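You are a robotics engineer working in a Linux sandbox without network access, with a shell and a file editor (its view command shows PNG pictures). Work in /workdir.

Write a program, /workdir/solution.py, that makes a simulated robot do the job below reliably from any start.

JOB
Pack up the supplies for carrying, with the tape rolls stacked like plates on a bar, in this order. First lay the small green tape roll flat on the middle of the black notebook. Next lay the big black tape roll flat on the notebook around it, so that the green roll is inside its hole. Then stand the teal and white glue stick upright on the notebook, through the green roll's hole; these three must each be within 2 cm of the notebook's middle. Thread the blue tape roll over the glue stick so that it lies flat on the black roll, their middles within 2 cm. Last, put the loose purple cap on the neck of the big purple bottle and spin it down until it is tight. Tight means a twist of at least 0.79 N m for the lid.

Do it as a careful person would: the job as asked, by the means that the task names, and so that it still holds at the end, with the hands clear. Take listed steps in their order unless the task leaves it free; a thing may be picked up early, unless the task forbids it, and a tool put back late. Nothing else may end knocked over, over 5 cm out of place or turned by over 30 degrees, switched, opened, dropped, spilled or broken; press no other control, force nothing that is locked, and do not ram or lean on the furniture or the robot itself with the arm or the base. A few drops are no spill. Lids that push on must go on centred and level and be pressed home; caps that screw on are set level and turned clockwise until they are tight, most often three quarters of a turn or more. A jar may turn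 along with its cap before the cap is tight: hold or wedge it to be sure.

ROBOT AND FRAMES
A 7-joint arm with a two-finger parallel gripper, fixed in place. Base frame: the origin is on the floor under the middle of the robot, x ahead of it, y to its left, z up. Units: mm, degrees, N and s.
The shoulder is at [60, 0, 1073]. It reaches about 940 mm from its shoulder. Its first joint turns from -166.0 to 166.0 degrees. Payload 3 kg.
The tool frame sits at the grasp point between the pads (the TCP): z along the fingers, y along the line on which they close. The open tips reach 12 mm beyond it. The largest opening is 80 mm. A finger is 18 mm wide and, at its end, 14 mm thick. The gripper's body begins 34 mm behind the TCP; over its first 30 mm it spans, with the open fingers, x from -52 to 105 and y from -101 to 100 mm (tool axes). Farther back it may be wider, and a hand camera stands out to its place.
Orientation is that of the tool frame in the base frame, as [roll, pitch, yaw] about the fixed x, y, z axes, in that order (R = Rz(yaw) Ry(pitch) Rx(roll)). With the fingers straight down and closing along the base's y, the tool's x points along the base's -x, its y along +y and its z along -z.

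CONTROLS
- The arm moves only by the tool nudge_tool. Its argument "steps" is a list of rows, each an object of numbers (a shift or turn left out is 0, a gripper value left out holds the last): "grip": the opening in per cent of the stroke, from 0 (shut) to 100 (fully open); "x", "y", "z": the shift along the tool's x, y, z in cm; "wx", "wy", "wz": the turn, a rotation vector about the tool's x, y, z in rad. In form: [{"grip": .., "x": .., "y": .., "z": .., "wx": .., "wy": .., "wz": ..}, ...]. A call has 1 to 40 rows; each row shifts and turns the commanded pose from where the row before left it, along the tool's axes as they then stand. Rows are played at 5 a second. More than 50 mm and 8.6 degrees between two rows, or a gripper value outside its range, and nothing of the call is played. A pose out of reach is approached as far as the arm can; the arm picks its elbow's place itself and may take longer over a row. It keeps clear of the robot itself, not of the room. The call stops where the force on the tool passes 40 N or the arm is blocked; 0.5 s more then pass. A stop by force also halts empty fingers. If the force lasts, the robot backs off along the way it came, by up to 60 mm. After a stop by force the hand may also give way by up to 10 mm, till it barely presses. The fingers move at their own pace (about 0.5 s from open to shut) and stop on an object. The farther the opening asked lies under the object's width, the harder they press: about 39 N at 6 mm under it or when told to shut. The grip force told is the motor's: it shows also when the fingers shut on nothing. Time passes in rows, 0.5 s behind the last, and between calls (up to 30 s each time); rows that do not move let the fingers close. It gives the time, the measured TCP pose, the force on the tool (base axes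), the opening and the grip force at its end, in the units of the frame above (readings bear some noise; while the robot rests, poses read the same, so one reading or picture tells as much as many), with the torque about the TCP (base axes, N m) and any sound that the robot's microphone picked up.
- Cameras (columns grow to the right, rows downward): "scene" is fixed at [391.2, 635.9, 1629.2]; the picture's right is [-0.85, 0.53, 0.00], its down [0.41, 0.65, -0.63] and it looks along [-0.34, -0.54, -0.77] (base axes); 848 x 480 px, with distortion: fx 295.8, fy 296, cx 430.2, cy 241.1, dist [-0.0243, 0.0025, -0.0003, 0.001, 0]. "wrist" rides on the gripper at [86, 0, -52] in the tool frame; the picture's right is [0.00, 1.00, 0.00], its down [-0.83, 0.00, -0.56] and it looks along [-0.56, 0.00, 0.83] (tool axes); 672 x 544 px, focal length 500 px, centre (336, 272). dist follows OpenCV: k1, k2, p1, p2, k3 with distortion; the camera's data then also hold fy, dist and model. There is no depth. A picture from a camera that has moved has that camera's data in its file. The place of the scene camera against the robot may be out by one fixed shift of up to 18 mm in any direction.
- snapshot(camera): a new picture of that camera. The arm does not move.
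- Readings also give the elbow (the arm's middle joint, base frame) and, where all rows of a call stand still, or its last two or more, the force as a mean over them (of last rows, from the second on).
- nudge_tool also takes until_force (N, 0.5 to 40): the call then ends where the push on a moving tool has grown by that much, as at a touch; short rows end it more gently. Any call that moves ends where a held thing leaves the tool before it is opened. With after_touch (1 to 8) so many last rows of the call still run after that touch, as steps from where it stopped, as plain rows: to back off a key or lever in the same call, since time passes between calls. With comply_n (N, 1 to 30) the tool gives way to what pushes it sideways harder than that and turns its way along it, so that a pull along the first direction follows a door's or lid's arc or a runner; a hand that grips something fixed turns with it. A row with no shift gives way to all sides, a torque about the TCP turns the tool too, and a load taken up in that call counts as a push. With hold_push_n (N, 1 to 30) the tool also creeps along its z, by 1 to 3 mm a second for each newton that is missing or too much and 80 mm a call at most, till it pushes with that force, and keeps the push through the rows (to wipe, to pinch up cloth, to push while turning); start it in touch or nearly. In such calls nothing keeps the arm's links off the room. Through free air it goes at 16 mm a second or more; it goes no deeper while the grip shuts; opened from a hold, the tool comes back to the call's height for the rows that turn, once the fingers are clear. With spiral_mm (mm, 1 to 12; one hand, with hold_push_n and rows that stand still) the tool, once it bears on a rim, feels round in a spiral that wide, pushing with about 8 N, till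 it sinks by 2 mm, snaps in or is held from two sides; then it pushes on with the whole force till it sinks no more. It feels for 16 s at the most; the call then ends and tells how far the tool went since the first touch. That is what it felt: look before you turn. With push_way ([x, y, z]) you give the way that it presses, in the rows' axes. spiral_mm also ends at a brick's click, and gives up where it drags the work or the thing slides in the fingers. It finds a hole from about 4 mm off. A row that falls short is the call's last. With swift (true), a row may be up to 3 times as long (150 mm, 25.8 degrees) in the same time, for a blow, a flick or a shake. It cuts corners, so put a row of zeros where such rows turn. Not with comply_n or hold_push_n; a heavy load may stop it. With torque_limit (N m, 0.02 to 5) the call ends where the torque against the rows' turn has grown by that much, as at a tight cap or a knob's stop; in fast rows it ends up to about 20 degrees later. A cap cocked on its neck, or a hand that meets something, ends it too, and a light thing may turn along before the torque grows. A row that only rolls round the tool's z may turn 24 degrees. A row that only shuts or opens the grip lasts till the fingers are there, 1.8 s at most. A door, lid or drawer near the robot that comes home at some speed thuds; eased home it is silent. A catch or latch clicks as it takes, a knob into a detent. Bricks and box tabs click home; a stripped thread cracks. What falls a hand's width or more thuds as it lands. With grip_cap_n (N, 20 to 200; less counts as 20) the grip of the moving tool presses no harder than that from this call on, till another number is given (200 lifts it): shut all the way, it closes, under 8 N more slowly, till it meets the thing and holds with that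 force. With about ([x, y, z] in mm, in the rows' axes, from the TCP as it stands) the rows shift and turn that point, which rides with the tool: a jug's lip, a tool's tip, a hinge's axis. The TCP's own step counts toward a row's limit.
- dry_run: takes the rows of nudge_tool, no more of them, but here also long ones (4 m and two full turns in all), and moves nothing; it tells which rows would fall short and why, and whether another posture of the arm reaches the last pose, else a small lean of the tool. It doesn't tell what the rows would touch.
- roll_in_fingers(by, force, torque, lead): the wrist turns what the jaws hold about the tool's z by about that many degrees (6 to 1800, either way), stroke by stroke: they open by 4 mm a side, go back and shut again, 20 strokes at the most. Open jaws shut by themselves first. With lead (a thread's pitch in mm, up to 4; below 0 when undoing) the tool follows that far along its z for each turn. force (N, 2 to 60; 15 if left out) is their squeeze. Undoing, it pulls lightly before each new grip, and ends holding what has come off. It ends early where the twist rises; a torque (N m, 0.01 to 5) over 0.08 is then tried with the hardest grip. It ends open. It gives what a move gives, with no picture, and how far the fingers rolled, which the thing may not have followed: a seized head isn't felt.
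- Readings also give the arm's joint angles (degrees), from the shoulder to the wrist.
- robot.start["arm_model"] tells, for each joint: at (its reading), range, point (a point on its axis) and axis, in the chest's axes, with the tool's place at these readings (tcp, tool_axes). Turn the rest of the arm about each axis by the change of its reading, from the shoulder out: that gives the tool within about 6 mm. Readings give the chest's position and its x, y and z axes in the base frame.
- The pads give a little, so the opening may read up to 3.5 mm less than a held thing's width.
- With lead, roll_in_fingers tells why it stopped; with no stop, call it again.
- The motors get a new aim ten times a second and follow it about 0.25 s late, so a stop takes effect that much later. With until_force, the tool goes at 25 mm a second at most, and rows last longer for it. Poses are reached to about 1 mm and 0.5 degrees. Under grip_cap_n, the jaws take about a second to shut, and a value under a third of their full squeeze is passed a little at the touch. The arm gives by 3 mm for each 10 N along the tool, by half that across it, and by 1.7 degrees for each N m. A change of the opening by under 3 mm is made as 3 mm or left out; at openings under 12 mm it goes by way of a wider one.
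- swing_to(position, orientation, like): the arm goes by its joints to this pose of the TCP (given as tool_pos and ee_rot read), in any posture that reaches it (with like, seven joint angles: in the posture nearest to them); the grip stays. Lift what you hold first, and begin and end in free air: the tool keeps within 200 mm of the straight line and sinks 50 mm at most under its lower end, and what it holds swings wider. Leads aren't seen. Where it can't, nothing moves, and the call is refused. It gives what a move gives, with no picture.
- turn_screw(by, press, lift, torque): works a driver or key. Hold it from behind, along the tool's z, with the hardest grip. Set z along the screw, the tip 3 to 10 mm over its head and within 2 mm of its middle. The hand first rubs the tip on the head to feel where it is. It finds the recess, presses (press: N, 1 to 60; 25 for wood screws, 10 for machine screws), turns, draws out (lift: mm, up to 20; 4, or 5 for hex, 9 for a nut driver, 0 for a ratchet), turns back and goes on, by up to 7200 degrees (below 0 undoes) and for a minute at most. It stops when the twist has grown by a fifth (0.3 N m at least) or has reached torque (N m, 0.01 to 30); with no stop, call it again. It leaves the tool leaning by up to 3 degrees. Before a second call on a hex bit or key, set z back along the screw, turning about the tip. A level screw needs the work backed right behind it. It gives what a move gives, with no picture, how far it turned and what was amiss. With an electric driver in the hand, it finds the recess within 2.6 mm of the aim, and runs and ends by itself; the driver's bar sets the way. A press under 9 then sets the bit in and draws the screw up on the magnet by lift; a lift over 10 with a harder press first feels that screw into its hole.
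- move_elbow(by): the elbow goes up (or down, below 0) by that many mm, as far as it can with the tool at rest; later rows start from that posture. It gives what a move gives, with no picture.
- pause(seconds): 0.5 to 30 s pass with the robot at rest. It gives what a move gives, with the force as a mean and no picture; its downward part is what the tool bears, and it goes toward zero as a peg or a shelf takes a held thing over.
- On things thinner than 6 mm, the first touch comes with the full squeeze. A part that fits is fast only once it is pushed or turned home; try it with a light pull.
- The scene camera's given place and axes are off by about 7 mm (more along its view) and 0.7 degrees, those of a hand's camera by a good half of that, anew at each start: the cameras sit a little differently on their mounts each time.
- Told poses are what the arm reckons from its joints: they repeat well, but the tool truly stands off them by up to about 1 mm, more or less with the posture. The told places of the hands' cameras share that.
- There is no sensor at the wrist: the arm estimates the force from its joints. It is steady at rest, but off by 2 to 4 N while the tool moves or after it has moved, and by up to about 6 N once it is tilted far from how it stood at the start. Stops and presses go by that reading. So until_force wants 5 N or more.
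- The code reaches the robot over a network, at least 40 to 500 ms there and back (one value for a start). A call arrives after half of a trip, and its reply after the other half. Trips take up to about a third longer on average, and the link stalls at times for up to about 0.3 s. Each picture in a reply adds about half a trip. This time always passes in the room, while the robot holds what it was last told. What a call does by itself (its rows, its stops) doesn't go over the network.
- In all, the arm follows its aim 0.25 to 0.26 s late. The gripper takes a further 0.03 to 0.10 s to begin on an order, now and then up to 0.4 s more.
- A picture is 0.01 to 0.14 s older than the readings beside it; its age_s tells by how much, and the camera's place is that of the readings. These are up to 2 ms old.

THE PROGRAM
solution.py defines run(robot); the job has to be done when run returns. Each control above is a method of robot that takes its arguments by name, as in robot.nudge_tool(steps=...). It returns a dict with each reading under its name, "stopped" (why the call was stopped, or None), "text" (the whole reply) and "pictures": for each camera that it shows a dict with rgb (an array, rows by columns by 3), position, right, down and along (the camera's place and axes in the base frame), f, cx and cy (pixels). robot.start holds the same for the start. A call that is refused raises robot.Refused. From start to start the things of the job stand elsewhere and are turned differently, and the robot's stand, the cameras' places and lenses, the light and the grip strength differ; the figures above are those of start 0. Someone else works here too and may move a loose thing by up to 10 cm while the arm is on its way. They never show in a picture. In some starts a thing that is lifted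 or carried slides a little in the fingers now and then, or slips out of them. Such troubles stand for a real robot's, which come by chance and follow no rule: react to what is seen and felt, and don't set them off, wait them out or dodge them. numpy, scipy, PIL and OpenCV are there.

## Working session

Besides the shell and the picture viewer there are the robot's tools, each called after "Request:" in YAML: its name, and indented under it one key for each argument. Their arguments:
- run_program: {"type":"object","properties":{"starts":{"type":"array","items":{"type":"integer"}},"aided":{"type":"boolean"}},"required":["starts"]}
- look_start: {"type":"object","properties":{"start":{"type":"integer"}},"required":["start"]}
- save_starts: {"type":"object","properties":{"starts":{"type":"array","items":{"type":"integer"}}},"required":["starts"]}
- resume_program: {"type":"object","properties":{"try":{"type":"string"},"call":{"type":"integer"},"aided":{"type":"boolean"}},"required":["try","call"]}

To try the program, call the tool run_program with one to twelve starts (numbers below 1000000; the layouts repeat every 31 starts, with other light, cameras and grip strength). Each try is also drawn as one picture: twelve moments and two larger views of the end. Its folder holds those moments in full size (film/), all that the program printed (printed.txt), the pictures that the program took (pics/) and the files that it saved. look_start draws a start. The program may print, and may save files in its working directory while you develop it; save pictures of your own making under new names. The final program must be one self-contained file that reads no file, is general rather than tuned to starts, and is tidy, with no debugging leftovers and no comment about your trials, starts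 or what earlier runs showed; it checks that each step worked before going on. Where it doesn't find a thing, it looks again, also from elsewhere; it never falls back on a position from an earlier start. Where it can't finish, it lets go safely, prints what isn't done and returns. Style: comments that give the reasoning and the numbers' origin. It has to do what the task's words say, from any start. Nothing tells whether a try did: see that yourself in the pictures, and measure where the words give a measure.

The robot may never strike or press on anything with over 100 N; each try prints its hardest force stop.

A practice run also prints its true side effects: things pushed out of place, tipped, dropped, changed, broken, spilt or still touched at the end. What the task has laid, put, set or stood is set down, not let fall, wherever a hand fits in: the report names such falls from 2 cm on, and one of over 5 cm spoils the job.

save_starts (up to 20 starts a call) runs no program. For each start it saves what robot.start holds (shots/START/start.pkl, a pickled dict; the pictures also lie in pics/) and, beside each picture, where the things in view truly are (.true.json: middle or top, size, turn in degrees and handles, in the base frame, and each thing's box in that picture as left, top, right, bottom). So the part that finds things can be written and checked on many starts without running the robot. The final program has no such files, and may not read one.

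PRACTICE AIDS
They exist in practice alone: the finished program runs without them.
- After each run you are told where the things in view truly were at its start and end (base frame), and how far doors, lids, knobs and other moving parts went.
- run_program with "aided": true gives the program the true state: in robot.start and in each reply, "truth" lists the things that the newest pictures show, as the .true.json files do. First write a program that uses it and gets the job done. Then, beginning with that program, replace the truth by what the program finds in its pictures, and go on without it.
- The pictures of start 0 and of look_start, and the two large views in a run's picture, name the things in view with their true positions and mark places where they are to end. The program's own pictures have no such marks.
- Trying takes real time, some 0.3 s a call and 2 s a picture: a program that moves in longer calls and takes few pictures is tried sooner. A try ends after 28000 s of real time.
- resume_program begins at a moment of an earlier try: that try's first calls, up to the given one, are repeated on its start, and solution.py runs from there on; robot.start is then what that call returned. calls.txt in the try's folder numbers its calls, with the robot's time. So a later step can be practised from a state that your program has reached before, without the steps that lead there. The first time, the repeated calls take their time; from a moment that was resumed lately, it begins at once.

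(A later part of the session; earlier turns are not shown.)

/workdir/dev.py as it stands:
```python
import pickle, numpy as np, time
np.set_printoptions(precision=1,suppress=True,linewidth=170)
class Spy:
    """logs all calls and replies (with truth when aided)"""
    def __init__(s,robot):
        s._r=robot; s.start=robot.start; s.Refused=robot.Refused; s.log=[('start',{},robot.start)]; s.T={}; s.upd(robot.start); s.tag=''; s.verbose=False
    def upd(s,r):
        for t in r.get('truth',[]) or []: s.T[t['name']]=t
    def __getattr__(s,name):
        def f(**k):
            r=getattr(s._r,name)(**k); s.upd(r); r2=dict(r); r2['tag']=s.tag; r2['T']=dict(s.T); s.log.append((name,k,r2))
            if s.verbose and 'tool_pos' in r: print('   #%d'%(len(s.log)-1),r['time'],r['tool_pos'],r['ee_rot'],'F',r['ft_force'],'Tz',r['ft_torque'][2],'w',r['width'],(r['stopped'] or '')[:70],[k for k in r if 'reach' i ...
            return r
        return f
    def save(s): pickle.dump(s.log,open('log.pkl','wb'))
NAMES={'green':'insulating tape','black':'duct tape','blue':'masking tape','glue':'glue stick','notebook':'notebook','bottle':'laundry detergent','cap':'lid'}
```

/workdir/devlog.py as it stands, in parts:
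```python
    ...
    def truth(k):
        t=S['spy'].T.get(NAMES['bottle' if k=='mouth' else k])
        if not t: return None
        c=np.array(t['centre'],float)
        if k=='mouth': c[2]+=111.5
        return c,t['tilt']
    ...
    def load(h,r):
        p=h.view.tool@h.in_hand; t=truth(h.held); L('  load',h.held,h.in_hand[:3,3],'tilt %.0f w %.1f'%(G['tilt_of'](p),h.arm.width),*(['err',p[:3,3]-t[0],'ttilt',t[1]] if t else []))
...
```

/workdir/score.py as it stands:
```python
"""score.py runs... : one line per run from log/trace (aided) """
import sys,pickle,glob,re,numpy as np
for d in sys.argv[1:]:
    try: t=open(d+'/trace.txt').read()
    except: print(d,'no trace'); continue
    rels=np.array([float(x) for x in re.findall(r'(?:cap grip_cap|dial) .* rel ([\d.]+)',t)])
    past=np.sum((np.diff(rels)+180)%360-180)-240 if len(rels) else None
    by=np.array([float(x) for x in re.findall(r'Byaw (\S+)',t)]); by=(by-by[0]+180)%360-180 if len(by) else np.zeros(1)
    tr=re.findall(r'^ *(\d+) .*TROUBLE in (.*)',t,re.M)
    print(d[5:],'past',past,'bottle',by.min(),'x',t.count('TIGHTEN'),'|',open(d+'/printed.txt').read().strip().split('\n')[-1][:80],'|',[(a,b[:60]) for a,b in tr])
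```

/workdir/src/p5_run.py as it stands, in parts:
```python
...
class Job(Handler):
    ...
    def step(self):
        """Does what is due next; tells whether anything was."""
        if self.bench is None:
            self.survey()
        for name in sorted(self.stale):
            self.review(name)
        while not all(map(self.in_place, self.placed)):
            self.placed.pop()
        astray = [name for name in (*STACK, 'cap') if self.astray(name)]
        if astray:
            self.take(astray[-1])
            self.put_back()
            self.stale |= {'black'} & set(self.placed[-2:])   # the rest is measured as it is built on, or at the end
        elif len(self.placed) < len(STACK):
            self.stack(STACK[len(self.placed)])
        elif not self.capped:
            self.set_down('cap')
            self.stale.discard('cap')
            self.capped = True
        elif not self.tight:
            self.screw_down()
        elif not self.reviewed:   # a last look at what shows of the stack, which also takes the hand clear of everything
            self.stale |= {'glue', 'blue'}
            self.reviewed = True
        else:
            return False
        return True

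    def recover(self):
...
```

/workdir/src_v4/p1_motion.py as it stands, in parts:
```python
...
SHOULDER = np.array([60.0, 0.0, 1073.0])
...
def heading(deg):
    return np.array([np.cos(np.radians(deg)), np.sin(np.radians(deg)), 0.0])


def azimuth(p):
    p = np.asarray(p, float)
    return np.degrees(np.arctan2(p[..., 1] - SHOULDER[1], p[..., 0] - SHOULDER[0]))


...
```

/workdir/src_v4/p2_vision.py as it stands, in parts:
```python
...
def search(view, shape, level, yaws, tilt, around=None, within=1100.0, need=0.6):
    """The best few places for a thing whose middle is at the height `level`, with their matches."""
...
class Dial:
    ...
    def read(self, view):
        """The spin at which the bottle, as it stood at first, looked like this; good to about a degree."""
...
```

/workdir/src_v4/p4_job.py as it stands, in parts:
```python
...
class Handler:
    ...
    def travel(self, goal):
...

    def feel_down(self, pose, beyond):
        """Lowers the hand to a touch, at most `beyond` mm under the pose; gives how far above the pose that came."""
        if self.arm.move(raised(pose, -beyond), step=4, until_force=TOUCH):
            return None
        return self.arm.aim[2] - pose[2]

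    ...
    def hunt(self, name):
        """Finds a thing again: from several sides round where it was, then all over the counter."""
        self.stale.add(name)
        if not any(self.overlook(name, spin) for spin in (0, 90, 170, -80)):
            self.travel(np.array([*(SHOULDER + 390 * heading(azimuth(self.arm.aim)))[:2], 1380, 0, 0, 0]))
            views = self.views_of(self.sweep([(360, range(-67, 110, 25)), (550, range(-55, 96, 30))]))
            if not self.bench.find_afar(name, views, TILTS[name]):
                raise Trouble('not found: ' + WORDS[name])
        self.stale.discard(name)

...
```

```bash
cd /workdir; ls runs/061_start310 runs/061_start310/pics | head -40; head -c 1500 runs/061_start310/calls.txt; echo; grep -n -E "lid|rel" runs/059_start62/trace.txt 2>/dev/null | head -20; cat devlog.py | head -90
```

```text
runs/061_start310:
calls.txt
film
film.png
pics
printed.txt
solution.py

runs/061_start310/pics:
000_scene.json
000_scene.png
000_wrist.json
000_wrist.png
003_wrist.json
003_wrist.png
006_wrist.json
006_wrist.png
008_wrist.json
008_wrist.png
010_wrist.json
010_wrist.png
013_wrist.json
013_wrist.png
015_wrist.json
015_wrist.png
018_wrist.json
018_wrist.png
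021_wrist.json
021_wrist.png
023_wrist.json
023_wrist.png
026_wrist.json
026_wrist.png
028_wrist.json
028_wrist.png
030_wrist.json
030_wrist.png
037_wrist.json
037_wrist.png
039_wrist.json
1 0.8 s nudge_tool
2 3.2 s swing_to
3 3.3 s snapshot
4 5.1 s swing_to
5 5.2 s snapshot
6 6.9 s swing_to
7 7.0 s snapshot
8 8.6 s swing_to
9 8.8 s snapshot
10 10.4 s swing_to
11 10.5 s snapshot
12 12.2 s swing_to
13 12.3 s snapshot
14 15.3 s nudge_tool
15 15.5 s snapshot
16 17.7 s swing_to
17 17.9 s snapshot
18 19.9 s swing_to
19 20.1 s snapshot
20 22.2 s swing_to
21 22.3 s snapshot
22 24.5 s swing_to
23 24.6 s snapshot
24 26.5 s swing_to
25 26.6 s snapshot
26 47.4 s nudge_tool
27 54.4 s nudge_tool
28 55.6 s move_elbow
29 56.4 s nudge_tool
30 56.5 s snapshot
31 58.1 s nudge_tool
32 58.2 s snapshot
33 59.8 s nudge_tool
34 60.9 s nudge_tool
35 64.2 s nudge_tool
36 65.1 s nudge_tool
37 65.2 s snapshot
38 66.8 s nudge_tool
39 66.9 s snapshot
40 67.9 s nudge_tool
41 70.0 s nudge_tool
42 71.5 s nudge_tool
43 72.7 s nudge_tool
44 72.8 s snapshot
45 75.2 s nudge_tool
46 76.9 s nudge_tool
47 78.4 s nudge_tool
48 78.5 s snapshot
49 80.4 s nudge_tool
50 82.3 s nudge_tool
51 83.2 s nudge_tool
52 83.3 s snapshot
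53 84.8 s nudge_tool
54 84.9 s snapshot
55 85.9 s nudge_tool
56 88.0 s nudge_tool
57 89.5 s nudge_tool
58 90.7 s nudge_tool
59 90.8 s snapshot
60 92.0 s nudge_tool
61 93.8 s nudge_tool
62 94.7 s nudge_tool
63 98.0 s nudge_tool
64 99.1 s nudge_tool
65 100.5 s nudge_tool
66 102.6 s nudge_tool
67 102.8 s snapshot
68 104.0 s nudge_tool
69 105.7 s nudge_tool
70 106.5 s nudge_tool
71 106.6 s snapshot
72 108.2 s nudge_tool
73 108.4 s snapshot
74 109.4 s nudge_tool
75 111.4 s nudge_tool
76
import numpy as np, pickle, functools, time, traceback
from dev import Spy, NAMES
np.set_printoptions(precision=1,suppress=True,linewidth=170)
def instrument(G):
    run0=G['run']; S={}
    def L(*a): print('%4d %6.1f'%(len(S['spy'].log)-1,S['job'].arm.reading['time']),*a,file=S['f'],flush=True)
    def truth(k):
        t=S['spy'].T.get(NAMES['bottle' if k=='mouth' else k])
        if not t: return None
        c=np.array(t['centre'],float)
        if k=='mouth': c[2]+=111.5
        return c,t['tilt']
    def wrap(cls,name,after=None,before=None):
        if not hasattr(cls,name): return
        f=getattr(cls,name)
        def g(self,*a,**k):
            if before: before(self,*a,**k)
            try: r=f(self,*a,**k)
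            except G['Trouble'] as e:
                if not getattr(e,'told',0): e.told=1; L('TROUBLE in',name,str(e)[:110])
                raise
            if after: after(self,r,*a,**k)
            return r
        setattr(cls,name,g)
    B,H,J=G['Bench'],G['Handler'],G['Job']
    def found(b,r,name,view,*a):
        p=b.places.get(name); t=truth(name)
        m=G['outline_match'](b.unhidden(view,name,p),G['SHAPES'][name],p[None],1.5,.4) if r and not isinstance(view,list) else [[0],[0]]
        L('  see',name,r,*([p[:3,3],'tilt %.0f m %.2f sh %.2f lvl %.1f'%(G['tilt_of'](p),m[0][0],m[1][0],b.level)] if r else []),*(['err',p[:3,3]-t[0],'ttilt',t[1]] if t and r else [t] if t else []))
    wrap(B,'find_near',found); wrap(B,'find_afar',found)
    def load(h,r):
        p=h.view.tool@h.in_hand; t=truth(h.held); L('  load',h.held,h.in_hand[:3,3],'tilt %.0f w %.1f'%(G['tilt_of'](p),h.arm.width),*(['err',p[:3,3]-t[0],'ttilt',t[1]] if t else []))
    wrap(H,'check_load',load)
    def elbow(h): return 'elbow %.0f'%np.cross(G['heading'](G['azimuth'](h.arm.aim)),np.array(h.arm.reading['elbow'])-G['SHOULDER'])[2]
    wrap(H,'travel',lambda h,r,g:L('travel',g,elbow(h)))
    wrap(H,'sweep',lambda h,r,g:L('sweep',len(r),elbow(h),h.arm.reading['joint angles']))
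    wrap(H,'survey',lambda h,r:L('survey',h.mount_error,h.bench.level))
    def ez(h,r,p,g): S['gap']=g[r]
    wrap(H,'easiest',ez)
    wrap(H,'choose_grasp',lambda h,r,n,*a:L('grasp',n,r,'gap %.0f'%S['gap']))
    wrap(H,'bring',lambda h,r:L('place',h.held,r,'gap %.0f'%S['gap']))
    wrap(H,'feel_down',lambda h,r,*a,**k:L('touch',r if r is None else round(r,1),'z %.1f'%h.arm.aim[2],h.arm.reading['ft_force']))
    for n in ('take','hunt','put_back','let_go','stand_up'): wrap(H,n,before=lambda h,*a,n=n:(L(n.upper(),*[x for x in a if isinstance(x,str)]),setattr(S['spy'],'tag',n+' '+' '.join(x for x in a if isinstance(x,str)))))
    for n in ('recover','screw_down','tighten','work','stack','set_down'): wrap(J,n,before=lambda h,*a,n=n:L(n.upper()) if n in('recover','screw_down','tighten') else 0)
    wrap(J,'tighten',lambda h,r,*a:L('  twist %.2f'%h.twist,r))
    def cap(h,r,*a,**k):
        R=h.arm.reading; T=S['spy'].T; d=T.get(NAMES['bottle']); l=T.get('lid')
        L('  cap',sys._getframe(1).f_locals.get('name',''),h.arm.measured(),'F',R['ft_force'],'Tz',R['ft_torque'][2],'w',R['width'],*(['B',d['centre'][:2],d['yaw'],d['tilt'],'lid',l['centre'][2],l['tilt'],'rel',(d['yaw']-l['yaw'])%360] if d and l else []),(R['stopped'] or '')[:50])
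    import sys
    for n in ('grip_cap','feel_round'): wrap(J,n,cap)
    def dial(d,r,v):
        h=S['job']; R=h.arm.reading; T=S['spy'].T; b=T.get(NAMES['bottle']); l=T.get('lid'); m=h.arm.measured()
        L('  dial %.2f spin %.1f'%(r,m[3]),'Fz',R['ft_force'][2],'Tz',R['ft_torque'][2],'defl %.1f'%(m[2]-h.arm.aim[2]),'z %.1f'%m[2],*(['Byaw',b['yaw'],'rel',(b['yaw']-l['yaw'])%360] if b and l else []))
    wrap(G['Dial'],'read',dial)
    import os
    mode=open('/workdir/mode.txt').read().split() if os.path.exists('/workdir/mode.txt') else []
    if 'caponly' in mode: J.in_place=lambda h,n:True
    def init(j,r,*a):
        S.update(job=j)
        if 'caponly' in mode: j.placed=list(G['STACK']); j.reviewed=True
        if 'state' in mode:
            st=pickle.load(open('/workdir/state.pkl','rb'))
            j.bench=B.__new__(B); j.bench.__dict__.update(st.pop('bench')); S['spy'].T.update(st.pop('T',{})); j.__dict__.update(st)
    wrap(J,'__init__',init)
    if 'flipcap' in mode:
        def flip(j):
            if S.get('flipped'): return False
            S['flipped']=1; name='cap'; F=G['place_of'](np.zeros(3),G['turn']([0,180,0])); note=B.note
            def keep(b,n,p,v): note(b,n,p@F if n=='cap' and p[:3,2]@b.places[n][:3,2]<0 else p,v)
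            B.note=keep
            j.bench.places[name]=j.bench.places[name]@F
            for k in range(4):
                j.take(name); j.put_back(); L('laid',G['tilt_of'](j.bench.places[name]))
                for spin in (0,90): j.overlook(name,spin)
                if not j.bench.toppled(name): break
            p=j.bench.places[name]
            for dz in (110,50):
                j.travel(np.array([*p[:2,3],930+dz,0,0,0.])); j.look()
            return False
        J.step=flip
    if 'noscrew' in mode: J.screw_down=lambda j:setattr(j,'tight',True)
    if 'nocap' in mode:
        step=J.step; J.step=lambda j: (len(j.placed)<4 or bool(j.stale)) and step(j)
    def run(robot):
        S['spy']=Spy(robot); S['f']=open('trace.txt','w')
        try: run0(S['spy'])
        finally: S['spy'].save()
    return run
```

View /workdir/runs/061_start318/film.png

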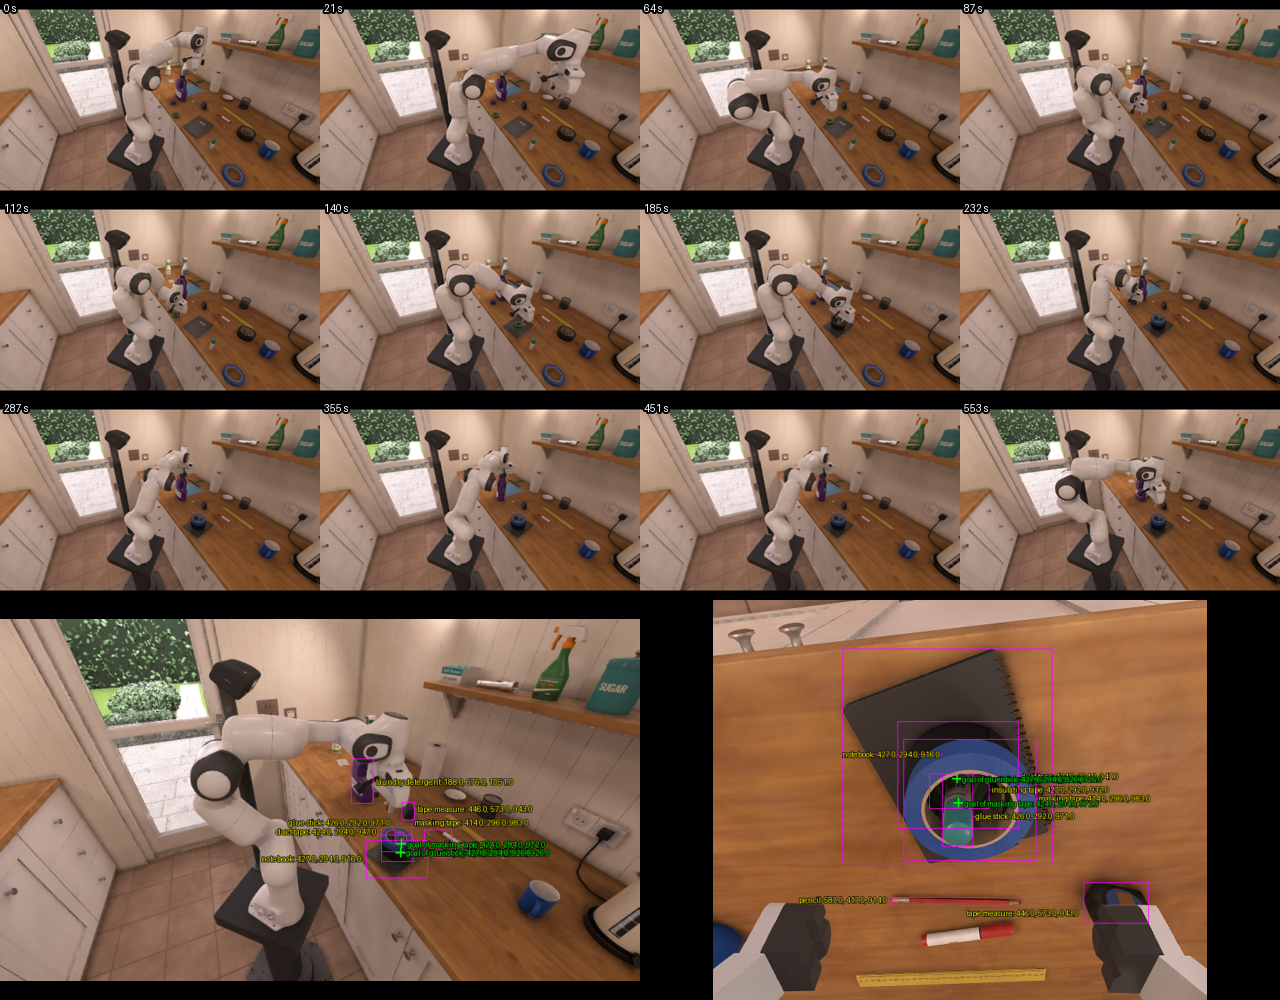

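```bash
cd /workdir; cat dev.py | head -50; cat runs/061_start318/pics/030_wrist.json; python3 - <<'E'
import glob,pickle,re,collections
D=collections.defaultdict(list)
for f in sorted(glob.glob('runs/05[0-9]_*/trace.txt')+glob.glob('runs/04[0-9]_*/trace.txt')):
    s=int(re.search(r'start(\d+)',f).group(1)); t=open(f).read()
    m=re.search(r'cap grip_cap .* B (\[.*?\]) (\S+) .* rel ([\d.]+)',t)
    if m: D[s%31].append((f[5:8],s,m.group(2),m.group(3)))
for k in sorted(D): print(k,D[k])
E
```

```text
import pickle, numpy as np, time
np.set_printoptions(precision=1,suppress=True,linewidth=170)
class Spy:
    """logs all calls and replies (with truth when aided)"""
    def __init__(s,robot):
        s._r=robot; s.start=robot.start; s.Refused=robot.Refused; s.log=[('start',{},robot.start)]; s.T={}; s.upd(robot.start); s.tag=''; s.verbose=False
    def upd(s,r):
        for t in r.get('truth',[]) or []: s.T[t['name']]=t
    def __getattr__(s,name):
        def f(**k):
            r=getattr(s._r,name)(**k); s.upd(r); r2=dict(r); r2['tag']=s.tag; r2['T']=dict(s.T); s.log.append((name,k,r2))
            if s.verbose and 'tool_pos' in r: print('   #%d'%(len(s.log)-1),r['time'],r['tool_pos'],r['ee_rot'],'F',r['ft_force'],'Tz',r['ft_torque'][2],'w',r['width'],(r['stopped'] or '')[:70],[k for k in r if 'reach' in k or 'sound' in k or 'hear' in k] or '')
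            return r
        return f
    def save(s): pickle.dump(s.log,open('log.pkl','wb'))
NAMES={'green':'insulating tape','black':'duct tape','blue':'masking tape','glue':'glue stick','notebook':'notebook','bottle':'laundry detergent','cap':'lid'}
{"position": [140.2, 458.2, 1385.0], "right": [-0.9854, 0.1705, 0.0007], "down": [0.1447, 0.8341, 0.5323], "along": [0.0901, 0.5246, -0.8466], "f": 499.6, "cx": 336.0, "cy": 272.0, "age_s": 0.091}0 [('053', 31, '-14.0', '277.0'), ('058', 62, '-14.0', '205.0')]
1 [('053', 32, '-51.0', '324.0'), ('058', 63, '-51.0', '312.0')]
2 [('053', 33, '-110.0', '170.0'), ('059', 64, '-110.0', '181.0')]
3 [('053', 34, '-27.0', '276.0'), ('059', 65, '-27.0', '348.0')]
4 [('040', 35, '123.0', '90.0'), ('058', 66, '123.0', '102.0')]
5 [('042', 36, '45.0', '347.0'), ('058', 67, '45.0', '13.0')]
6 [('059', 68, '-150.0', '189.0')]
7 [('053', 38, '45.0', '12.0'), ('057', 38, '44.0', '263.0'), ('058', 69, '45.0', '0.0')]
8 [('053', 39, '-51.0', '264.0'), ('058', 70, '-51.0', '264.0')]
9 [('045', 9, '47.0', '27.0'), ('059', 71, '45.0', '25.0')]
10 [('045', 10, '156.0', '99.0'), ('059', 72, '156.0', '135.0')]
11 [('045', 11, '-26.0', '263.0'), ('058', 73, '-26.0', '264.0')]
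12 [('059', 74, '35.0', '327.0')]
13 [('040', 44, '126.0', '57.0'), ('058', 75, '126.0', '58.0')]
14 [('045', 14, '45.0', '24.0'), ('059', 76, '45.0', '24.0')]
15 [('045', 15, '-48.0', '243.0'), ('059', 77, '-48.0', '339.0')]
16 [('045', 16, '-46.0', '244.0'), ('052', 47, '-46.0', '245.0'), ('059', 78, '-46.0', '257.0')]
17 [('059', 79, '-107.0', '229.0')]
18 [('045', 18, '146.0', '86.0'), ('059', 80, '146.0', '77.0')]
19 [('040', 50, '-34.0', '269.0'), ('042', 50, '-34.0', '270.0'), ('058', 81, '-34.0', '281.0')]
20 [('052', 20, '117.0', '97.0')]
21 [('052', 21, '-41.0', '297.0')]
22 [('052', 22, '-137.0', '202.0')]
23 [('052', 23, '137.0', '68.0')]
24 [('059', 86, '0.0', '13.0')]
25 [('040', 56, '125.0', '32.0'), ('042', 56, '125.0', '44.0'), ('053', 25, '125.0', '44.0')]
26 [('053', 26, '-149.0', '134.0')]
27 [('042', 58, '142.0', '97.0'), ('053', 27, '142.0', '134.0')]
28 [('058', 90, '45.0', '24.0')]
29 [('058', 91, '-125.0', '214.0')]
30 [('053', 30, '45.0', '24.0')]
```

```bash
cd /workdir; cat > lidstart.py <<'E'
"""lid start pose per layout, from the aided logs"""
import glob,pickle,re,json,collections
D=collections.defaultdict(list)
for f in sorted(glob.glob('runs/05[2389]_*/log.pkl')+glob.glob('runs/04[05]_*/log.pkl')):
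    s=int(re.search(r'start(\d+)',f).group(1))
    if len(D[s%31])>=2: continue
    log=pickle.load(open(f,'rb'))
    if log[0][2].get('time',0)>1: continue
    for n,k,r in log[:30]:
        l=r.get('T',{}).get('lid')
        if l: D[s%31].append((s,l['centre'],l['yaw'])); break
    del log
for k in sorted(D): print(k,D[k])
json.dump({k:v[0][1:] for k,v in D.items() if v},open('lidstart.json','w'))
E
python3 lidstart.py
```

```text
0 [(31, [248.0, 643.0, 930.0], 45.0), (62, [247.0, 643.0, 930.0], 45.0)]
1 [(32, [177.0, 573.0, 930.0], 45.0), (63, [177.0, 573.0, 930.0], 45.0)]
2 [(33, [212.0, 537.0, 930.0], 45.0), (64, [212.0, 537.0, 930.0], 45.0)]
3 [(34, [142.0, 608.0, 930.0], 45.0), (65, [141.0, 608.0, 930.0], 45.0)]
4 [(35, [212.0, 396.0, 930.0], 45.0), (66, [212.0, 396.0, 930.0], 45.0)]
5 [(67, [247.0, 643.0, 930.0], 45.0)]
6 [(68, [177.0, 573.0, 930.0], 45.0)]
7 [(38, [177.0, 573.0, 930.0], 45.0), (69, [177.0, 573.0, 930.0], 45.0)]
8 [(39, [141.0, 537.0, 930.0], 45.0), (70, [142.0, 537.0, 930.0], 45.0)]
9 [(9, [0.0, 608.0, 930.0], 45.0), (71, [0.0, 608.0, 930.0], 45.0)]
10 [(10, [248.0, 573.0, 930.0], 45.0), (72, [248.0, 573.0, 930.0], 45.0)]
11 [(11, [177.0, 573.0, 930.0], 45.0), (73, [177.0, 573.0, 930.0], 45.0)]
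12 [(12, [212.0, 608.0, 930.0], 45.0), (74, [212.0, 608.0, 930.0], 45.0)]
13 [(44, [177.0, 643.0, 930.0], 45.0), (75, [177.0, 643.0, 930.0], 45.0)]
14 [(14, [141.0, 608.0, 930.0], 45.0), (76, [142.0, 608.0, 930.0], 45.0)]
15 [(15, [177.0, 573.0, 930.0], 45.0), (77, [177.0, 573.0, 930.0], 45.0)]
16 [(16, [212.0, 608.0, 930.0], 45.0), (47, [212.0, 608.0, 930.0], 45.0)]
17 [(79, [530.0, 280.0, 930.0], 0.0)]
18 [(18, [212.0, 608.0, 930.0], 45.0), (80, [212.0, 608.0, 930.0], 45.0)]
19 [(50, [212.0, 608.0, 930.0], 45.0), (81, [212.0, 608.0, 930.0], 45.0)]
20 [(20, [248.0, 573.0, 930.0], 45.0)]
21 [(21, [212.0, 537.0, 930.0], 45.0)]
22 [(22, [177.0, 643.0, 930.0], 45.0)]
23 [(23, [212.0, 537.0, 930.0], 45.0)]
24 [(86, [580.0, 280.0, 930.0], 0.0)]
25 [(56, [212.0, 608.0, 930.0], 45.0), (25, [212.0, 608.0, 930.0], 45.0)]
26 [(26, [177.0, 573.0, 930.0], 45.0)]
27 [(27, [283.0, 608.0, 930.0], 45.0)]
28 [(28, [177.0, 573.0, 930.0], 45.0), (90, [177.0, 573.0, 930.0], 45.0)]
29 [(29, [212.0, 537.0, 930.0], 45.0), (91, [212.0, 537.0, 930.0], 45.0)]
30 [(30, [177.0, 643.0, 930.0], 45.0)]
```

```bash
cd /workdir; cat > verify.py <<'E'
"""verify.py: checks end places and the cap's turn of unaided runs, from the reported truth (pasted in truth.txt)"""
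import re,sys,json,glob,numpy as np,runpy
G=runpy.run_path('src_check.py')
LS=json.load(open('lidstart.json'))
def things(line): return {m[0].strip():(np.array(eval(m[1])),float(m[2])) for m in re.findall(r'[:;] ([a-z ]+) middle (\[.*?\]), turned (\S+) deg',line)}
def tool(f):
    p=json.load(open(f)); return G['place_of'](p['position'],np.array([p[k] for k in('right','down','along')]).T)@np.linalg.inv(G['MOUNT'])
def seton(d,s,bottle):
    c,y0=LS[str(s%31)]; fs=sorted(glob.glob(d+'/pics/*_wrist.json')); T=[tool(f) for f in fs]
    g=[i for i,t in enumerate(T) if np.hypot(*(t[:2,3]-c[:2]))<15 and t[2,3]<975]
    if not g: return None
    i=g[-1]; j=next(j for j in range(i,len(T)) if np.hypot(*(T[j][:2,3]-bottle[:2]))<15 and T[j][2,3]<1200)-1
    R=T[j][:3,:3]@T[i][:3,:3].T
    return y0+np.degrees(np.arctan2(R[1,0],R[0,0])),fs[i][-14:-11],fs[j][-14:-11],np.round(T[j][:3,3])
if __name__=='__main__':
  for blk in open(sys.argv[1]).read().strip().split('\n\n'):
    L=blk.split('\n'); s=int(L[0].split()[0]); d=glob.glob('runs/*_start%d'%s)[0]
    a,b=things(L[1]),things(L[2]); nb=b['notebook'][0]
    D=lambda k,m:'%.0f/z%.0f'%(np.hypot(*(b[k][0]-m)[:2]),b[k][0][2])
    B0,B1=a['laundry detergent'],b['laundry detergent']; so=seton(d,s,B1[0])
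    past=None
    if so and 'lid' in b: past=((B1[1]-b['lid'][1])-(B0[1]-so[0])-240+180)%360-180
    print(s,'green',D('insulating tape',nb),'black',D('duct tape',nb),'glue',D('glue stick',nb),'blue',D('masking tape',b['duct tape'][0]),'bottle %.0fmm %.0fdeg'%(np.linalg.norm(B1[0]-B0[0]),B1[1]-B0[1]),'| set-on rel',so and round((B0[1]-so[0])%360),so and so[1:3],'past',past and round(past))
E
cp solution.py src_check.py; cp solution.py final_candidate.py
cat > truth061.txt <<'E'
310
s: laundry detergent middle [342.0, 543.0, 1051.0], turned -14.0 degrees
e: insulating tape middle [497.0, 354.0, 932.0], turned 48.0 degrees; notebook middle [494.0, 353.0, 916.0], turned 45.0 degrees; duct tape middle [500.0, 355.0, 947.0], turned -55.0 degrees; glue stick middle [498.0, 353.0, 971.0], turned 70.0 degrees; masking tape middle [491.0, 356.0, 983.0], turned -74.0 degrees; laundry detergent middle [339.0, 543.0, 1051.0], turned -13.0 degrees

311
s: laundry detergent middle [349.0, 572.0, 1051.0], turned -51.0 degrees
e: insulating tape middle [458.0, 357.0, 932.0], turned -158.0 degrees; notebook middle [463.0, 357.0, 916.0], turned 149.0 degrees; duct tape middle [459.0, 356.0, 947.0], turned -172.0 degrees; glue stick middle [457.0, 357.0, 971.0], turned -84.0 degrees; masking tape middle [448.0, 362.0, 983.0], turned -123.0 degrees; laundry detergent middle [351.0, 570.0, 1051.0], turned -52.0 degrees

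312
s: laundry detergent middle [325.0, 483.0, 1051.0], turned -110.0 degrees
e: insulating tape middle [648.0, 213.0, 932.0], turned 0.0 degrees; notebook middle [652.0, 215.0, 916.0], turned 137.0 degrees; duct tape middle [649.0, 215.0, 947.0], turned -167.0 degrees; glue stick middle [648.0, 212.0, 971.0], turned 180.0 degrees; masking tape middle [657.0, 204.0, 983.0], turned -69.0 degrees; laundry detergent middle [325.0, 482.0, 1051.0], turned -111.0 degrees; lid middle [325.0, 482.0, 1177.0], turned 167.0 degrees

313
s: laundry detergent middle [294.0, 627.0, 1051.0], turned -27.0 degrees
e: insulating tape middle [399.0, 375.0, 932.0], turned 30.0 degrees; notebook middle [400.0, 374.0, 916.0], turned 23.0 degrees; duct tape middle [396.0, 375.0, 947.0], turned -25.0 degrees; glue stick middle [399.0, 375.0, 971.0], turned -28.0 degrees; masking tape middle [389.0, 377.0, 983.0], turned -89.0 degrees; laundry detergent middle [295.0, 626.0, 1051.0], turned -27.0 degrees

314
s: laundry detergent middle [569.0, 527.0, 1051.0], turned 123.0 degrees
e: insulating tape middle [549.0, 190.0, 932.0], turned 24.0 degrees; notebook middle [544.0, 191.0, 916.0], turned 45.0 degrees; duct tape middle [549.0, 188.0, 947.0], turned 63.0 degrees; glue stick middle [550.0, 190.0, 971.0], turned 47.0 degrees; masking tape middle [543.0, 197.0, 983.0], turned 122.0 degrees; laundry detergent middle [569.0, 527.0, 1051.0], turned 123.0 degrees; lid middle [569.0, 527.0, 1177.0], turned 132.0 degrees

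315
s: laundry detergent middle [431.0, 615.0, 1051.0], turned 45.0 degrees
e: insulating tape middle [539.0, 409.0, 932.0], turned -22.0 degrees; notebook middle [544.0, 408.0, 916.0], turned 121.0 degrees; duct tape middle [535.0, 411.0, 947.0], turned 119.0 degrees; glue stick middle [540.0, 410.0, 971.0], turned -10.0 degrees; masking tape middle [530.0, 412.0, 983.0], turned 156.0 degrees; laundry detergent middle [434.0, 619.0, 1051.0], turned 44.0 degrees; lid middle [434.0, 619.0, 1177.0], turned 130.0 degrees

316
s: laundry detergent middle [364.0, 499.0, 1051.0], turned -150.0 degrees
e: insulating tape middle [512.0, 370.0, 932.0], turned -162.0 degrees; notebook middle [509.0, 368.0, 916.0], turned 45.0 degrees; duct tape middle [514.0, 368.0, 947.0], turned 138.0 degrees; glue stick middle [513.0, 372.0, 971.0], turned 139.0 degrees; masking tape middle [505.0, 373.0, 983.0], turned -71.0 degrees; laundry detergent middle [364.0, 501.0, 1051.0], turned -152.0 degrees; lid middle [364.0, 501.0, 1177.0], turned 128.0 degrees

317
s: laundry detergent middle [361.0, 544.0, 1051.0], turned 45.0 degrees
e: insulating tape middle [484.0, 309.0, 932.0], turned 68.0 degrees; notebook middle [483.0, 303.0, 916.0], turned 61.0 degrees; duct tape middle [483.0, 308.0, 947.0], turned -108.0 degrees; glue stick middle [483.0, 309.0, 971.0], turned -105.0 degrees; masking tape middle [490.0, 303.0, 983.0], turned 90.0 degrees; laundry detergent middle [362.0, 547.0, 1051.0], turned 45.0 degrees; lid middle [362.0, 547.0, 1177.0], turned 129.0 degrees

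318
s: laundry detergent middle [187.0, 677.0, 1051.0], turned -51.0 degrees
e: insulating tape middle [427.0, 292.0, 932.0], turned 145.0 degrees; notebook middle [427.0, 294.0, 916.0], turned -31.0 degrees; duct tape middle [424.0, 294.0, 947.0], turned -79.0 degrees; glue stick middle [426.0, 292.0, 971.0], turned -40.0 degrees; masking tape middle [414.0, 296.0, 983.0], turned 179.0 degrees; laundry detergent middle [188.0, 676.0, 1051.0], turned -51.0 degrees

319
s: laundry detergent middle [184.0, 580.0, 1051.0], turned 45.0 degrees
e: insulating tape middle [309.0, 420.0, 932.0], turned -65.0 degrees; notebook middle [313.0, 421.0, 916.0], turned -151.0 degrees; duct tape middle [306.0, 421.0, 947.0], turned 94.0 degrees; glue stick middle [309.0, 421.0, 971.0], turned 7.0 degrees; masking tape middle [318.0, 418.0, 983.0], turned 173.0 degrees; laundry detergent middle [183.0, 580.0, 1051.0], turned 44.0 degrees

320
s: laundry detergent middle [428.0, 515.0, 1051.0], turned 156.0 degrees
e: insulating tape middle [584.0, 370.0, 932.0], turned 100.0 degrees; notebook middle [580.0, 368.0, 916.0], turned 45.0 degrees; duct tape middle [583.0, 373.0, 947.0], turned -46.0 degrees; glue stick middle [584.0, 372.0, 971.0], turned 17.0 degrees; masking tape middle [590.0, 363.0, 983.0], turned -32.0 degrees; laundry detergent middle [429.0, 514.0, 1051.0], turned 156.0 degrees; lid middle [429.0, 514.0, 1177.0], turned 107.0 degrees

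321
s: laundry detergent middle [313.0, 605.0, 1051.0], turned -26.0 degrees
e: insulating tape middle [490.0, 389.0, 932.0], turned -73.0 degrees; notebook middle [494.0, 391.0, 916.0], turned -140.0 degrees; duct tape middle [490.0, 389.0, 947.0], turned -116.0 degrees; glue stick middle [490.0, 390.0, 971.0], turned -94.0 degrees; masking tape middle [481.0, 395.0, 983.0], turned 19.0 degrees; laundry detergent middle [315.0, 606.0, 1051.0], turned -26.0 degrees; lid middle [315.0, 606.0, 1177.0], turned 144.0 degrees
E
python3 verify.py truth061.txt
python3 - <<'E'
# check of the derivation on aided runs, where the true set-on angle is logged
import re,glob,numpy as np,verify
for d in sorted(glob.glob('runs/059_*')):
    s=int(d.split('start')[1]); t=open(d+'/trace.txt').read()
    m=re.search(r'cap grip_cap .* B (\[.*?\]) (\S+) .* rel ([\d.]+)',t)
    try: so=verify.seton(d,s,np.array(eval(m.group(1))))
    except Exception as e: so=None
    print(s,m.group(3),so and round((float(m.group(2))-so[0])%360))
E
```

```text
310 green 3/z932 black 6/z947 glue 4/z971 blue 9/z983 bottle 3mm 1deg | set-on rel 265 ('194', '208') past None
311 green 5/z932 black 4/z947 glue 6/z971 blue 13/z983 bottle 3mm -1deg | set-on rel 264 ('147', '152') past None
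312 green 4/z932 black 3/z947 glue 5/z971 blue 14/z983 bottle 1mm -1deg | set-on rel 181 ('151', '155') past 21
313 green 1/z932 black 4/z947 glue 1/z971 blue 7/z983 bottle 1mm 0deg | set-on rel 288 ('146', '150') past None
314 green 5/z932 black 6/z947 glue 6/z971 blue 11/z983 bottle 0mm 0deg | set-on rel 90 ('148', '152') past 21
315 green 5/z932 black 9/z947 glue 4/z971 blue 5/z983 bottle 5mm -1deg | set-on rel 12 ('145', '149') past 22
316 green 4/z932 black 5/z947 glue 6/z971 blue 10/z983 bottle 2mm -2deg | set-on rel 177 ('156', '160') past 23
317 green 6/z932 black 5/z947 glue 6/z971 blue 9/z983 bottle 3mm 0deg | set-on rel 12 ('145', '150') past 24
318 green 2/z932 black 3/z947 glue 2/z971 blue 10/z983 bottle 1mm 0deg | set-on rel 264 ('206', '210') past None
319 green 4/z932 black 7/z947 glue 4/z971 blue 12/z983 bottle 1mm -1deg | set-on rel 12 ('201', '206') past None
320 green 4/z932 black 6/z947 glue 6/z971 blue 12/z983 bottle 1mm 0deg | set-on rel 147 ('145', '150') past 22
321 green 4/z932 black 4/z947 glue 4/z971 blue 11/z983 bottle 2mm 0deg | set-on rel 289 ('166', '171') past 21
64 181.0 181
65 348.0 348
68 189.0 189
71 25.0 24
72 135.0 135
74 327.0 338
76 24.0 24
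77 339.0 339
78 257.0 257
79 229.0 229
80 77.0 89
86 13.0 12
```

```bash
cd /workdir; python3 - <<'E'
import glob,numpy as np,verify
for s,b in ((310,(339,543)),(311,(351,570)),(313,(295,626)),(318,(188,676)),(319,(183,580))):
    d='runs/061_start%d'%s; fs=sorted(glob.glob(d+'/pics/*_wrist.json'))
    at=[f for f in fs if np.hypot(*(verify.tool(f)[:2,3]-b))<15 and 1100<verify.tool(f)[2,3]<1200]
    n=int(at[-1].split('/')[-1][:3]); L=open(d+'/calls.txt').read().strip().split('\n')
    print(s,n,len(L),L[n-1:])
E
cat > solution.py <<'E'
def run(robot):
    r = robot.snapshot(camera='wrist')
    print([(t['name'], t['centre'], t['yaw'], t['tilt']) for t in r['truth'] if t['name'] in ('lid', 'laundry detergent')])
E
```

```text
310 501 464 []
311 384 352 []
313 378 348 []
318 418 384 []
319 405 371 []
```

```bash
cd /workdir; python3 - <<'E'
import glob,numpy as np,verify
for s,b in ((310,(339,543)),(311,(351,570)),(313,(295,626)),(318,(188,676)),(319,(183,580))):
    d='runs/061_start%d'%s; fs=sorted(glob.glob(d+'/pics/*_wrist.json'))[1:]
    L=open(d+'/calls.txt').read().strip().split('\n'); sn=[l for l in L if 'snapshot' in l]
    at=[i for i,f in enumerate(fs) if np.hypot(*(verify.tool(f)[:2,3]-b))<15 and 1100<verify.tool(f)[2,3]<1200]
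    n=int(sn[at[-1]].split()[0])
    print(s,len(fs),len(sn),len(L),L[n-1:])
E
```

```text
310 87 87 464 ['452 727.7 s snapshot', '453 730.0 s nudge_tool', '454 730.9 s nudge_tool', '455 732.3 s nudge_tool', '456 733.3 s nudge_tool', '457 734.2 s nudge_tool', '458 736.2 s nudge_tool', '459 741.1 s nudge_tool', '460 742.2 s move_elbow', '461 742.3 s snapshot', '462 743.3 s nudge_tool', '463 744.5 s move_elbow', '464 744.6 s snapshot']
311 69 69 352 ['340 549.6 s snapshot', '341 551.9 s nudge_tool', '342 552.8 s nudge_tool', '343 554.0 s nudge_tool', '344 555.1 s nudge_tool', '345 556.0 s nudge_tool', '346 558.0 s nudge_tool', '347 562.2 s nudge_tool', '348 563.2 s move_elbow', '349 563.4 s snapshot', '350 564.5 s nudge_tool', '351 565.5 s move_elbow', '352 565.6 s snapshot']
313 69 69 348 ['335 517.7 s snapshot', '336 520.1 s nudge_tool', '337 521.1 s nudge_tool', '338 522.0 s nudge_tool', '339 523.2 s nudge_tool', '340 524.3 s nudge_tool', '341 525.1 s nudge_tool', '342 527.2 s nudge_tool', '343 531.5 s nudge_tool', '344 532.4 s move_elbow', '345 532.6 s snapshot', '346 533.6 s nudge_tool', '347 534.6 s move_elbow', '348 534.7 s snapshot']
318 79 79 384 ['373 539.0 s snapshot', '374 541.3 s nudge_tool', '375 542.2 s nudge_tool', '376 543.0 s nudge_tool', '377 544.2 s nudge_tool', '378 545.2 s nudge_tool', '379 545.9 s nudge_tool', '380 547.9 s nudge_tool', '381 551.7 s nudge_tool', '382 551.8 s snapshot', '383 552.8 s nudge_tool', '384 552.8 s snapshot']
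319 78 78 371 ['358 648.6 s snapshot', '359 651.4 s nudge_tool', '360 652.5 s nudge_tool', '361 653.6 s nudge_tool', '362 655.3 s nudge_tool', '363 656.7 s nudge_tool', '364 657.9 s nudge_tool', '365 660.1 s nudge_tool', '366 663.1 s nudge_tool', '367 664.4 s move_elbow', '368 664.7 s snapshot', '369 666.3 s nudge_tool', '370 667.5 s move_elbow', '371 667.9 s snapshot']
```

Request:
resume_program:
  try: "061_start318"
  call: 380
  aided: true

```text
start 318: the program ran to its end; ended at 551 s after 1 calls; force stops 0; side effects: none; picture: runs/062_start318/film.png
truly, at the start (base frame, mm): insulating tape middle [218.0, 359.0, 919.0], turned 140.0 degrees; notebook middle [427.0, 294.0, 916.0], turned -31.0 degrees; duct tape middle [776.0, 321.0, 934.0], turned -102.0 degrees; glue stick middle [537.0, 118.0, 958.0], turned -64.0 degrees; masking tape middle [661.0, -29.0, 922.0], turned 136.0 degrees; laundry detergent middle [187.0, 677.0, 1051.0], turned -51.0 degrees; tape measure middle [446.0, 573.0, 943.0], turned 115.0 degrees; lid middle [141.0, 537.0, 930.0], turned 45.0 degrees
truly, at the end (base frame, mm): insulating tape middle [204.0, 368.0, 919.0], turned 153.0 degrees; notebook middle [428.0, 294.0, 916.0], turned -31.0 degrees; duct tape middle [424.0, 294.0, 947.0], turned -79.0 degrees; glue stick middle [424.0, 293.0, 971.0], turned -41.0 degrees; masking tape middle [414.0, 297.0, 983.0], turned -179.0 degrees; laundry detergent middle [185.0, 675.0, 1051.0], turned -49.0 degrees; lid middle [185.0, 675.0, 1177.0], turned 150.0 degrees; door key middle [333.0, 661.0, 911.0], turned 75.0 degrees; microfibre cloth middle [240.0, 909.0, 911.0], its own corners [[257.0, 712.0, 912.0], [426.0, 910.0, 911.0],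 [230.0, 1088.0, 911.0], [60.0, 890.0, 911.0]], 100% lying open; tape measure middle [446.0, 573.0, 943.0], turned 115.0 degrees
truly, parts that move: tool drawer slides from 0 (shut) to 420 (open) mm: 0 at the start, 0 to 0 on the way, 0 at the end; spare socket switch turns from -10 (shut) to 10 (open) degrees: -10 at the start, -10 to -10 on the way, -10 at the end; kettle lid turns from 0 (shut) to 82 (open) degrees: -0 at the start, -0 to -0 on the way, -0 at the end; kettle switch turns from 0 (shut) to 14 (open) degrees: 0 at the start, 0 to 0 on the way, 0 at the end; tape drawer slides from 0 (shut) to 420 (open) mm: 0 at the start, 0 to 0 on the way, 0 at the end
[('laundry detergent', [185.0, 675.0, 1051.0], -49.0, 0), ('lid', [185.0, 675.0, 1177.0], 150.0, 0)]
```

```bash
cd /workdir; cp final_candidate.py solution.py; cmp solution.py runs/061_start310/solution.py && echo restored; python3 score.py runs/053_start39 runs/058_start70; python3 - <<'E'
import glob,numpy as np,verify,cv2
ims=[]
for s,b in ((318,(188,676)),(320,(429,514))):
    d='runs/061_start%d'%s; fs=sorted(glob.glob(d+'/pics/*_wrist.json'))
    at=[f for f in fs if np.hypot(*(verify.tool(f)[:2,3]-b))<15 and 1100<verify.tool(f)[2,3]<1200]
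    print(len(at))
    row=[cv2.imread(f.replace('.json','.png')) for f in (at[2],at[-1])]
    ims.append(np.hstack(row))
im=np.vstack(ims); cv2.imwrite('tmp.png',(255*(im/255.)**0.7).astype(np.uint8))
E
```

```text
restored
053_start39 past 22.0 bottle -26.0 x 2 | Done. | []
058_start70 past 23.0 bottle -18.0 x 4 | Done. | [('79', 'travel stopped in row 5: the held thing left the tool; the c')]
23
29
```

View /workdir/tmp.png

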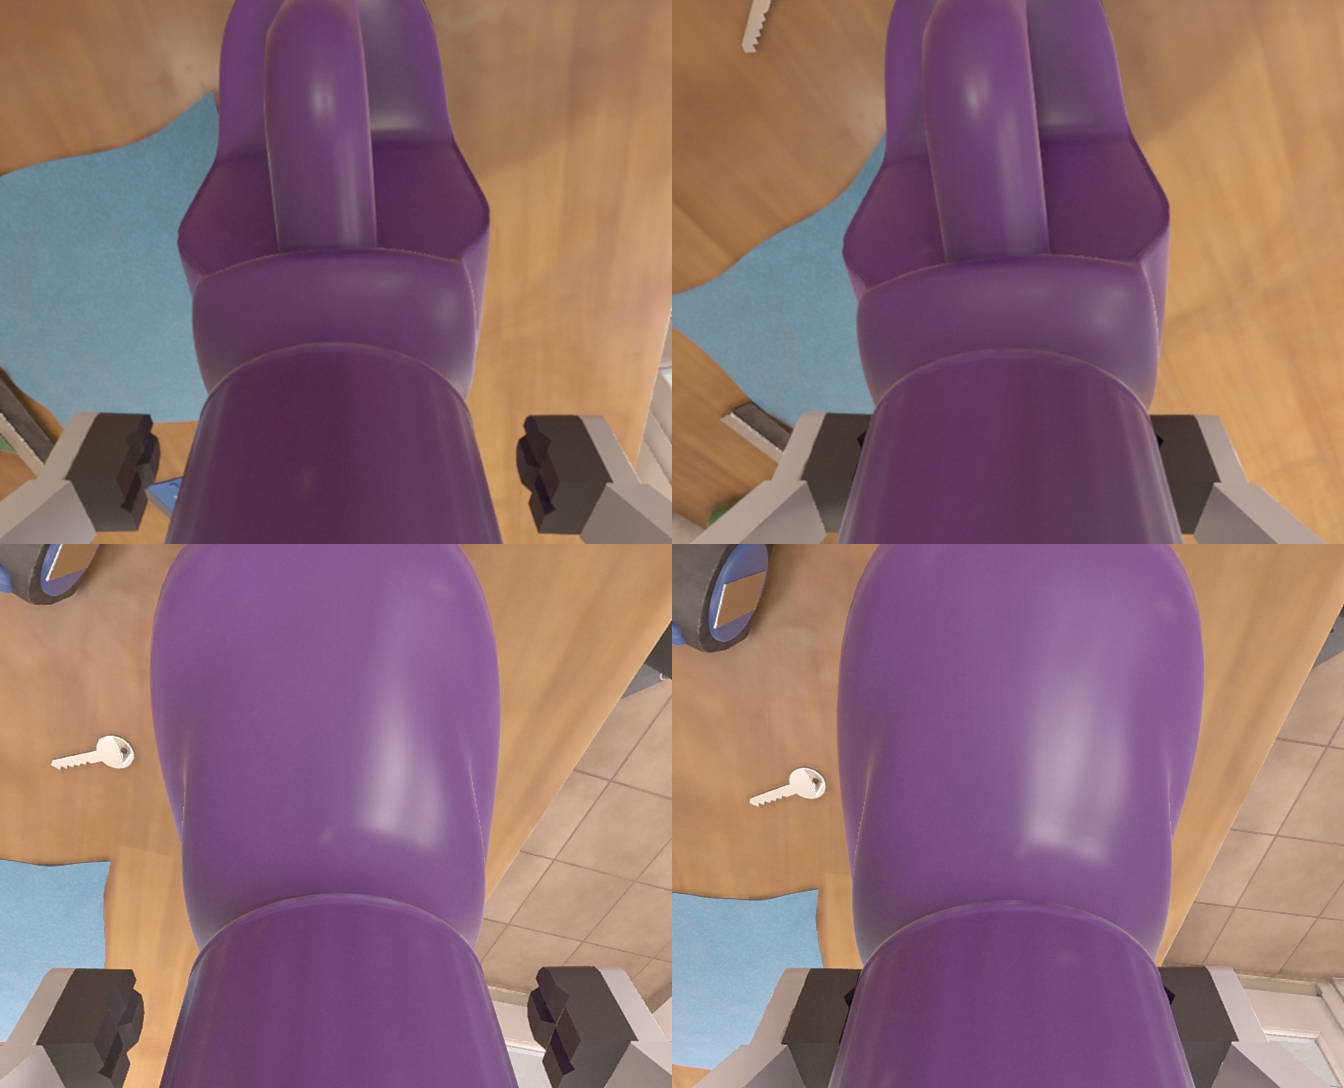

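```bash
cd /workdir; python3 - <<'E'
p='src/p4_job.py'; s=open(p).read()
old="""    def feel_down(self, pose, beyond):"""
new='''    def rise(self, toward):
        """Takes the empty hand up to the height of the survey, clear of everything, facing a point."""
        self.travel(np.array([*(SHOULDER + 390 * heading(azimuth(toward)))[:2], 1380, 0, 0, 0]))

    def feel_down(self, pose, beyond):'''
assert s.count(old)==1; s=s.replace(old,new)
old="""            self.travel(np.array([*(SHOULDER + 390 * heading(azimuth(self.arm.aim)))[:2], 1380, 0, 0, 0]))
            views ="""
new="""            self.rise(self.arm.aim)
            views ="""
assert s.count(old)==1; s=s.replace(old,new)
open(p,'w').write(s)
p='src/p5_run.py'; s=open(p).read()
old="""        elif not self.reviewed:   # a last look at what shows of the stack, which also takes the hand clear of everything
            self.stale |= {'glue', 'blue'}
            self.reviewed = True
        else:
            return False
"""
new="""        elif not self.reviewed:   # a last look at what shows of the stack
            self.stale |= {'glue', 'blue'}
            self.reviewed = True
        else:
            self.rise((self.bench.places['mouth'] + self.bench.places['notebook'])[:3, 3] / 2)
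            return False
"""
assert s.count(old)==1; s=s.replace(old,new)
open(p,'w').write(s)
E
./build.sh; diff final_candidate.py solution.py; cp solution.py final_candidate.py
```

```text
1386 solution.py
879a880,883
>     def rise(self, toward):
>         """Takes the empty hand up to the height of the survey, clear of everything, facing a point."""
>         self.travel(np.array([*(SHOULDER + 390 * heading(azimuth(toward)))[:2], 1380, 0, 0, 0]))
> 
971c975
<             self.travel(np.array([*(SHOULDER + 390 * heading(azimuth(self.arm.aim)))[:2], 1380, 0, 0, 0]))
---
>             self.rise(self.arm.aim)
1340c1344
<         elif not self.reviewed:   # a last look at what shows of the stack, which also takes the hand clear of everything
---
>         elif not self.reviewed:   # a last look at what shows of the stack
1343a1348
>             self.rise((self.bench.places['mouth'] + self.bench.places['notebook'])[:3, 3] / 2)
```

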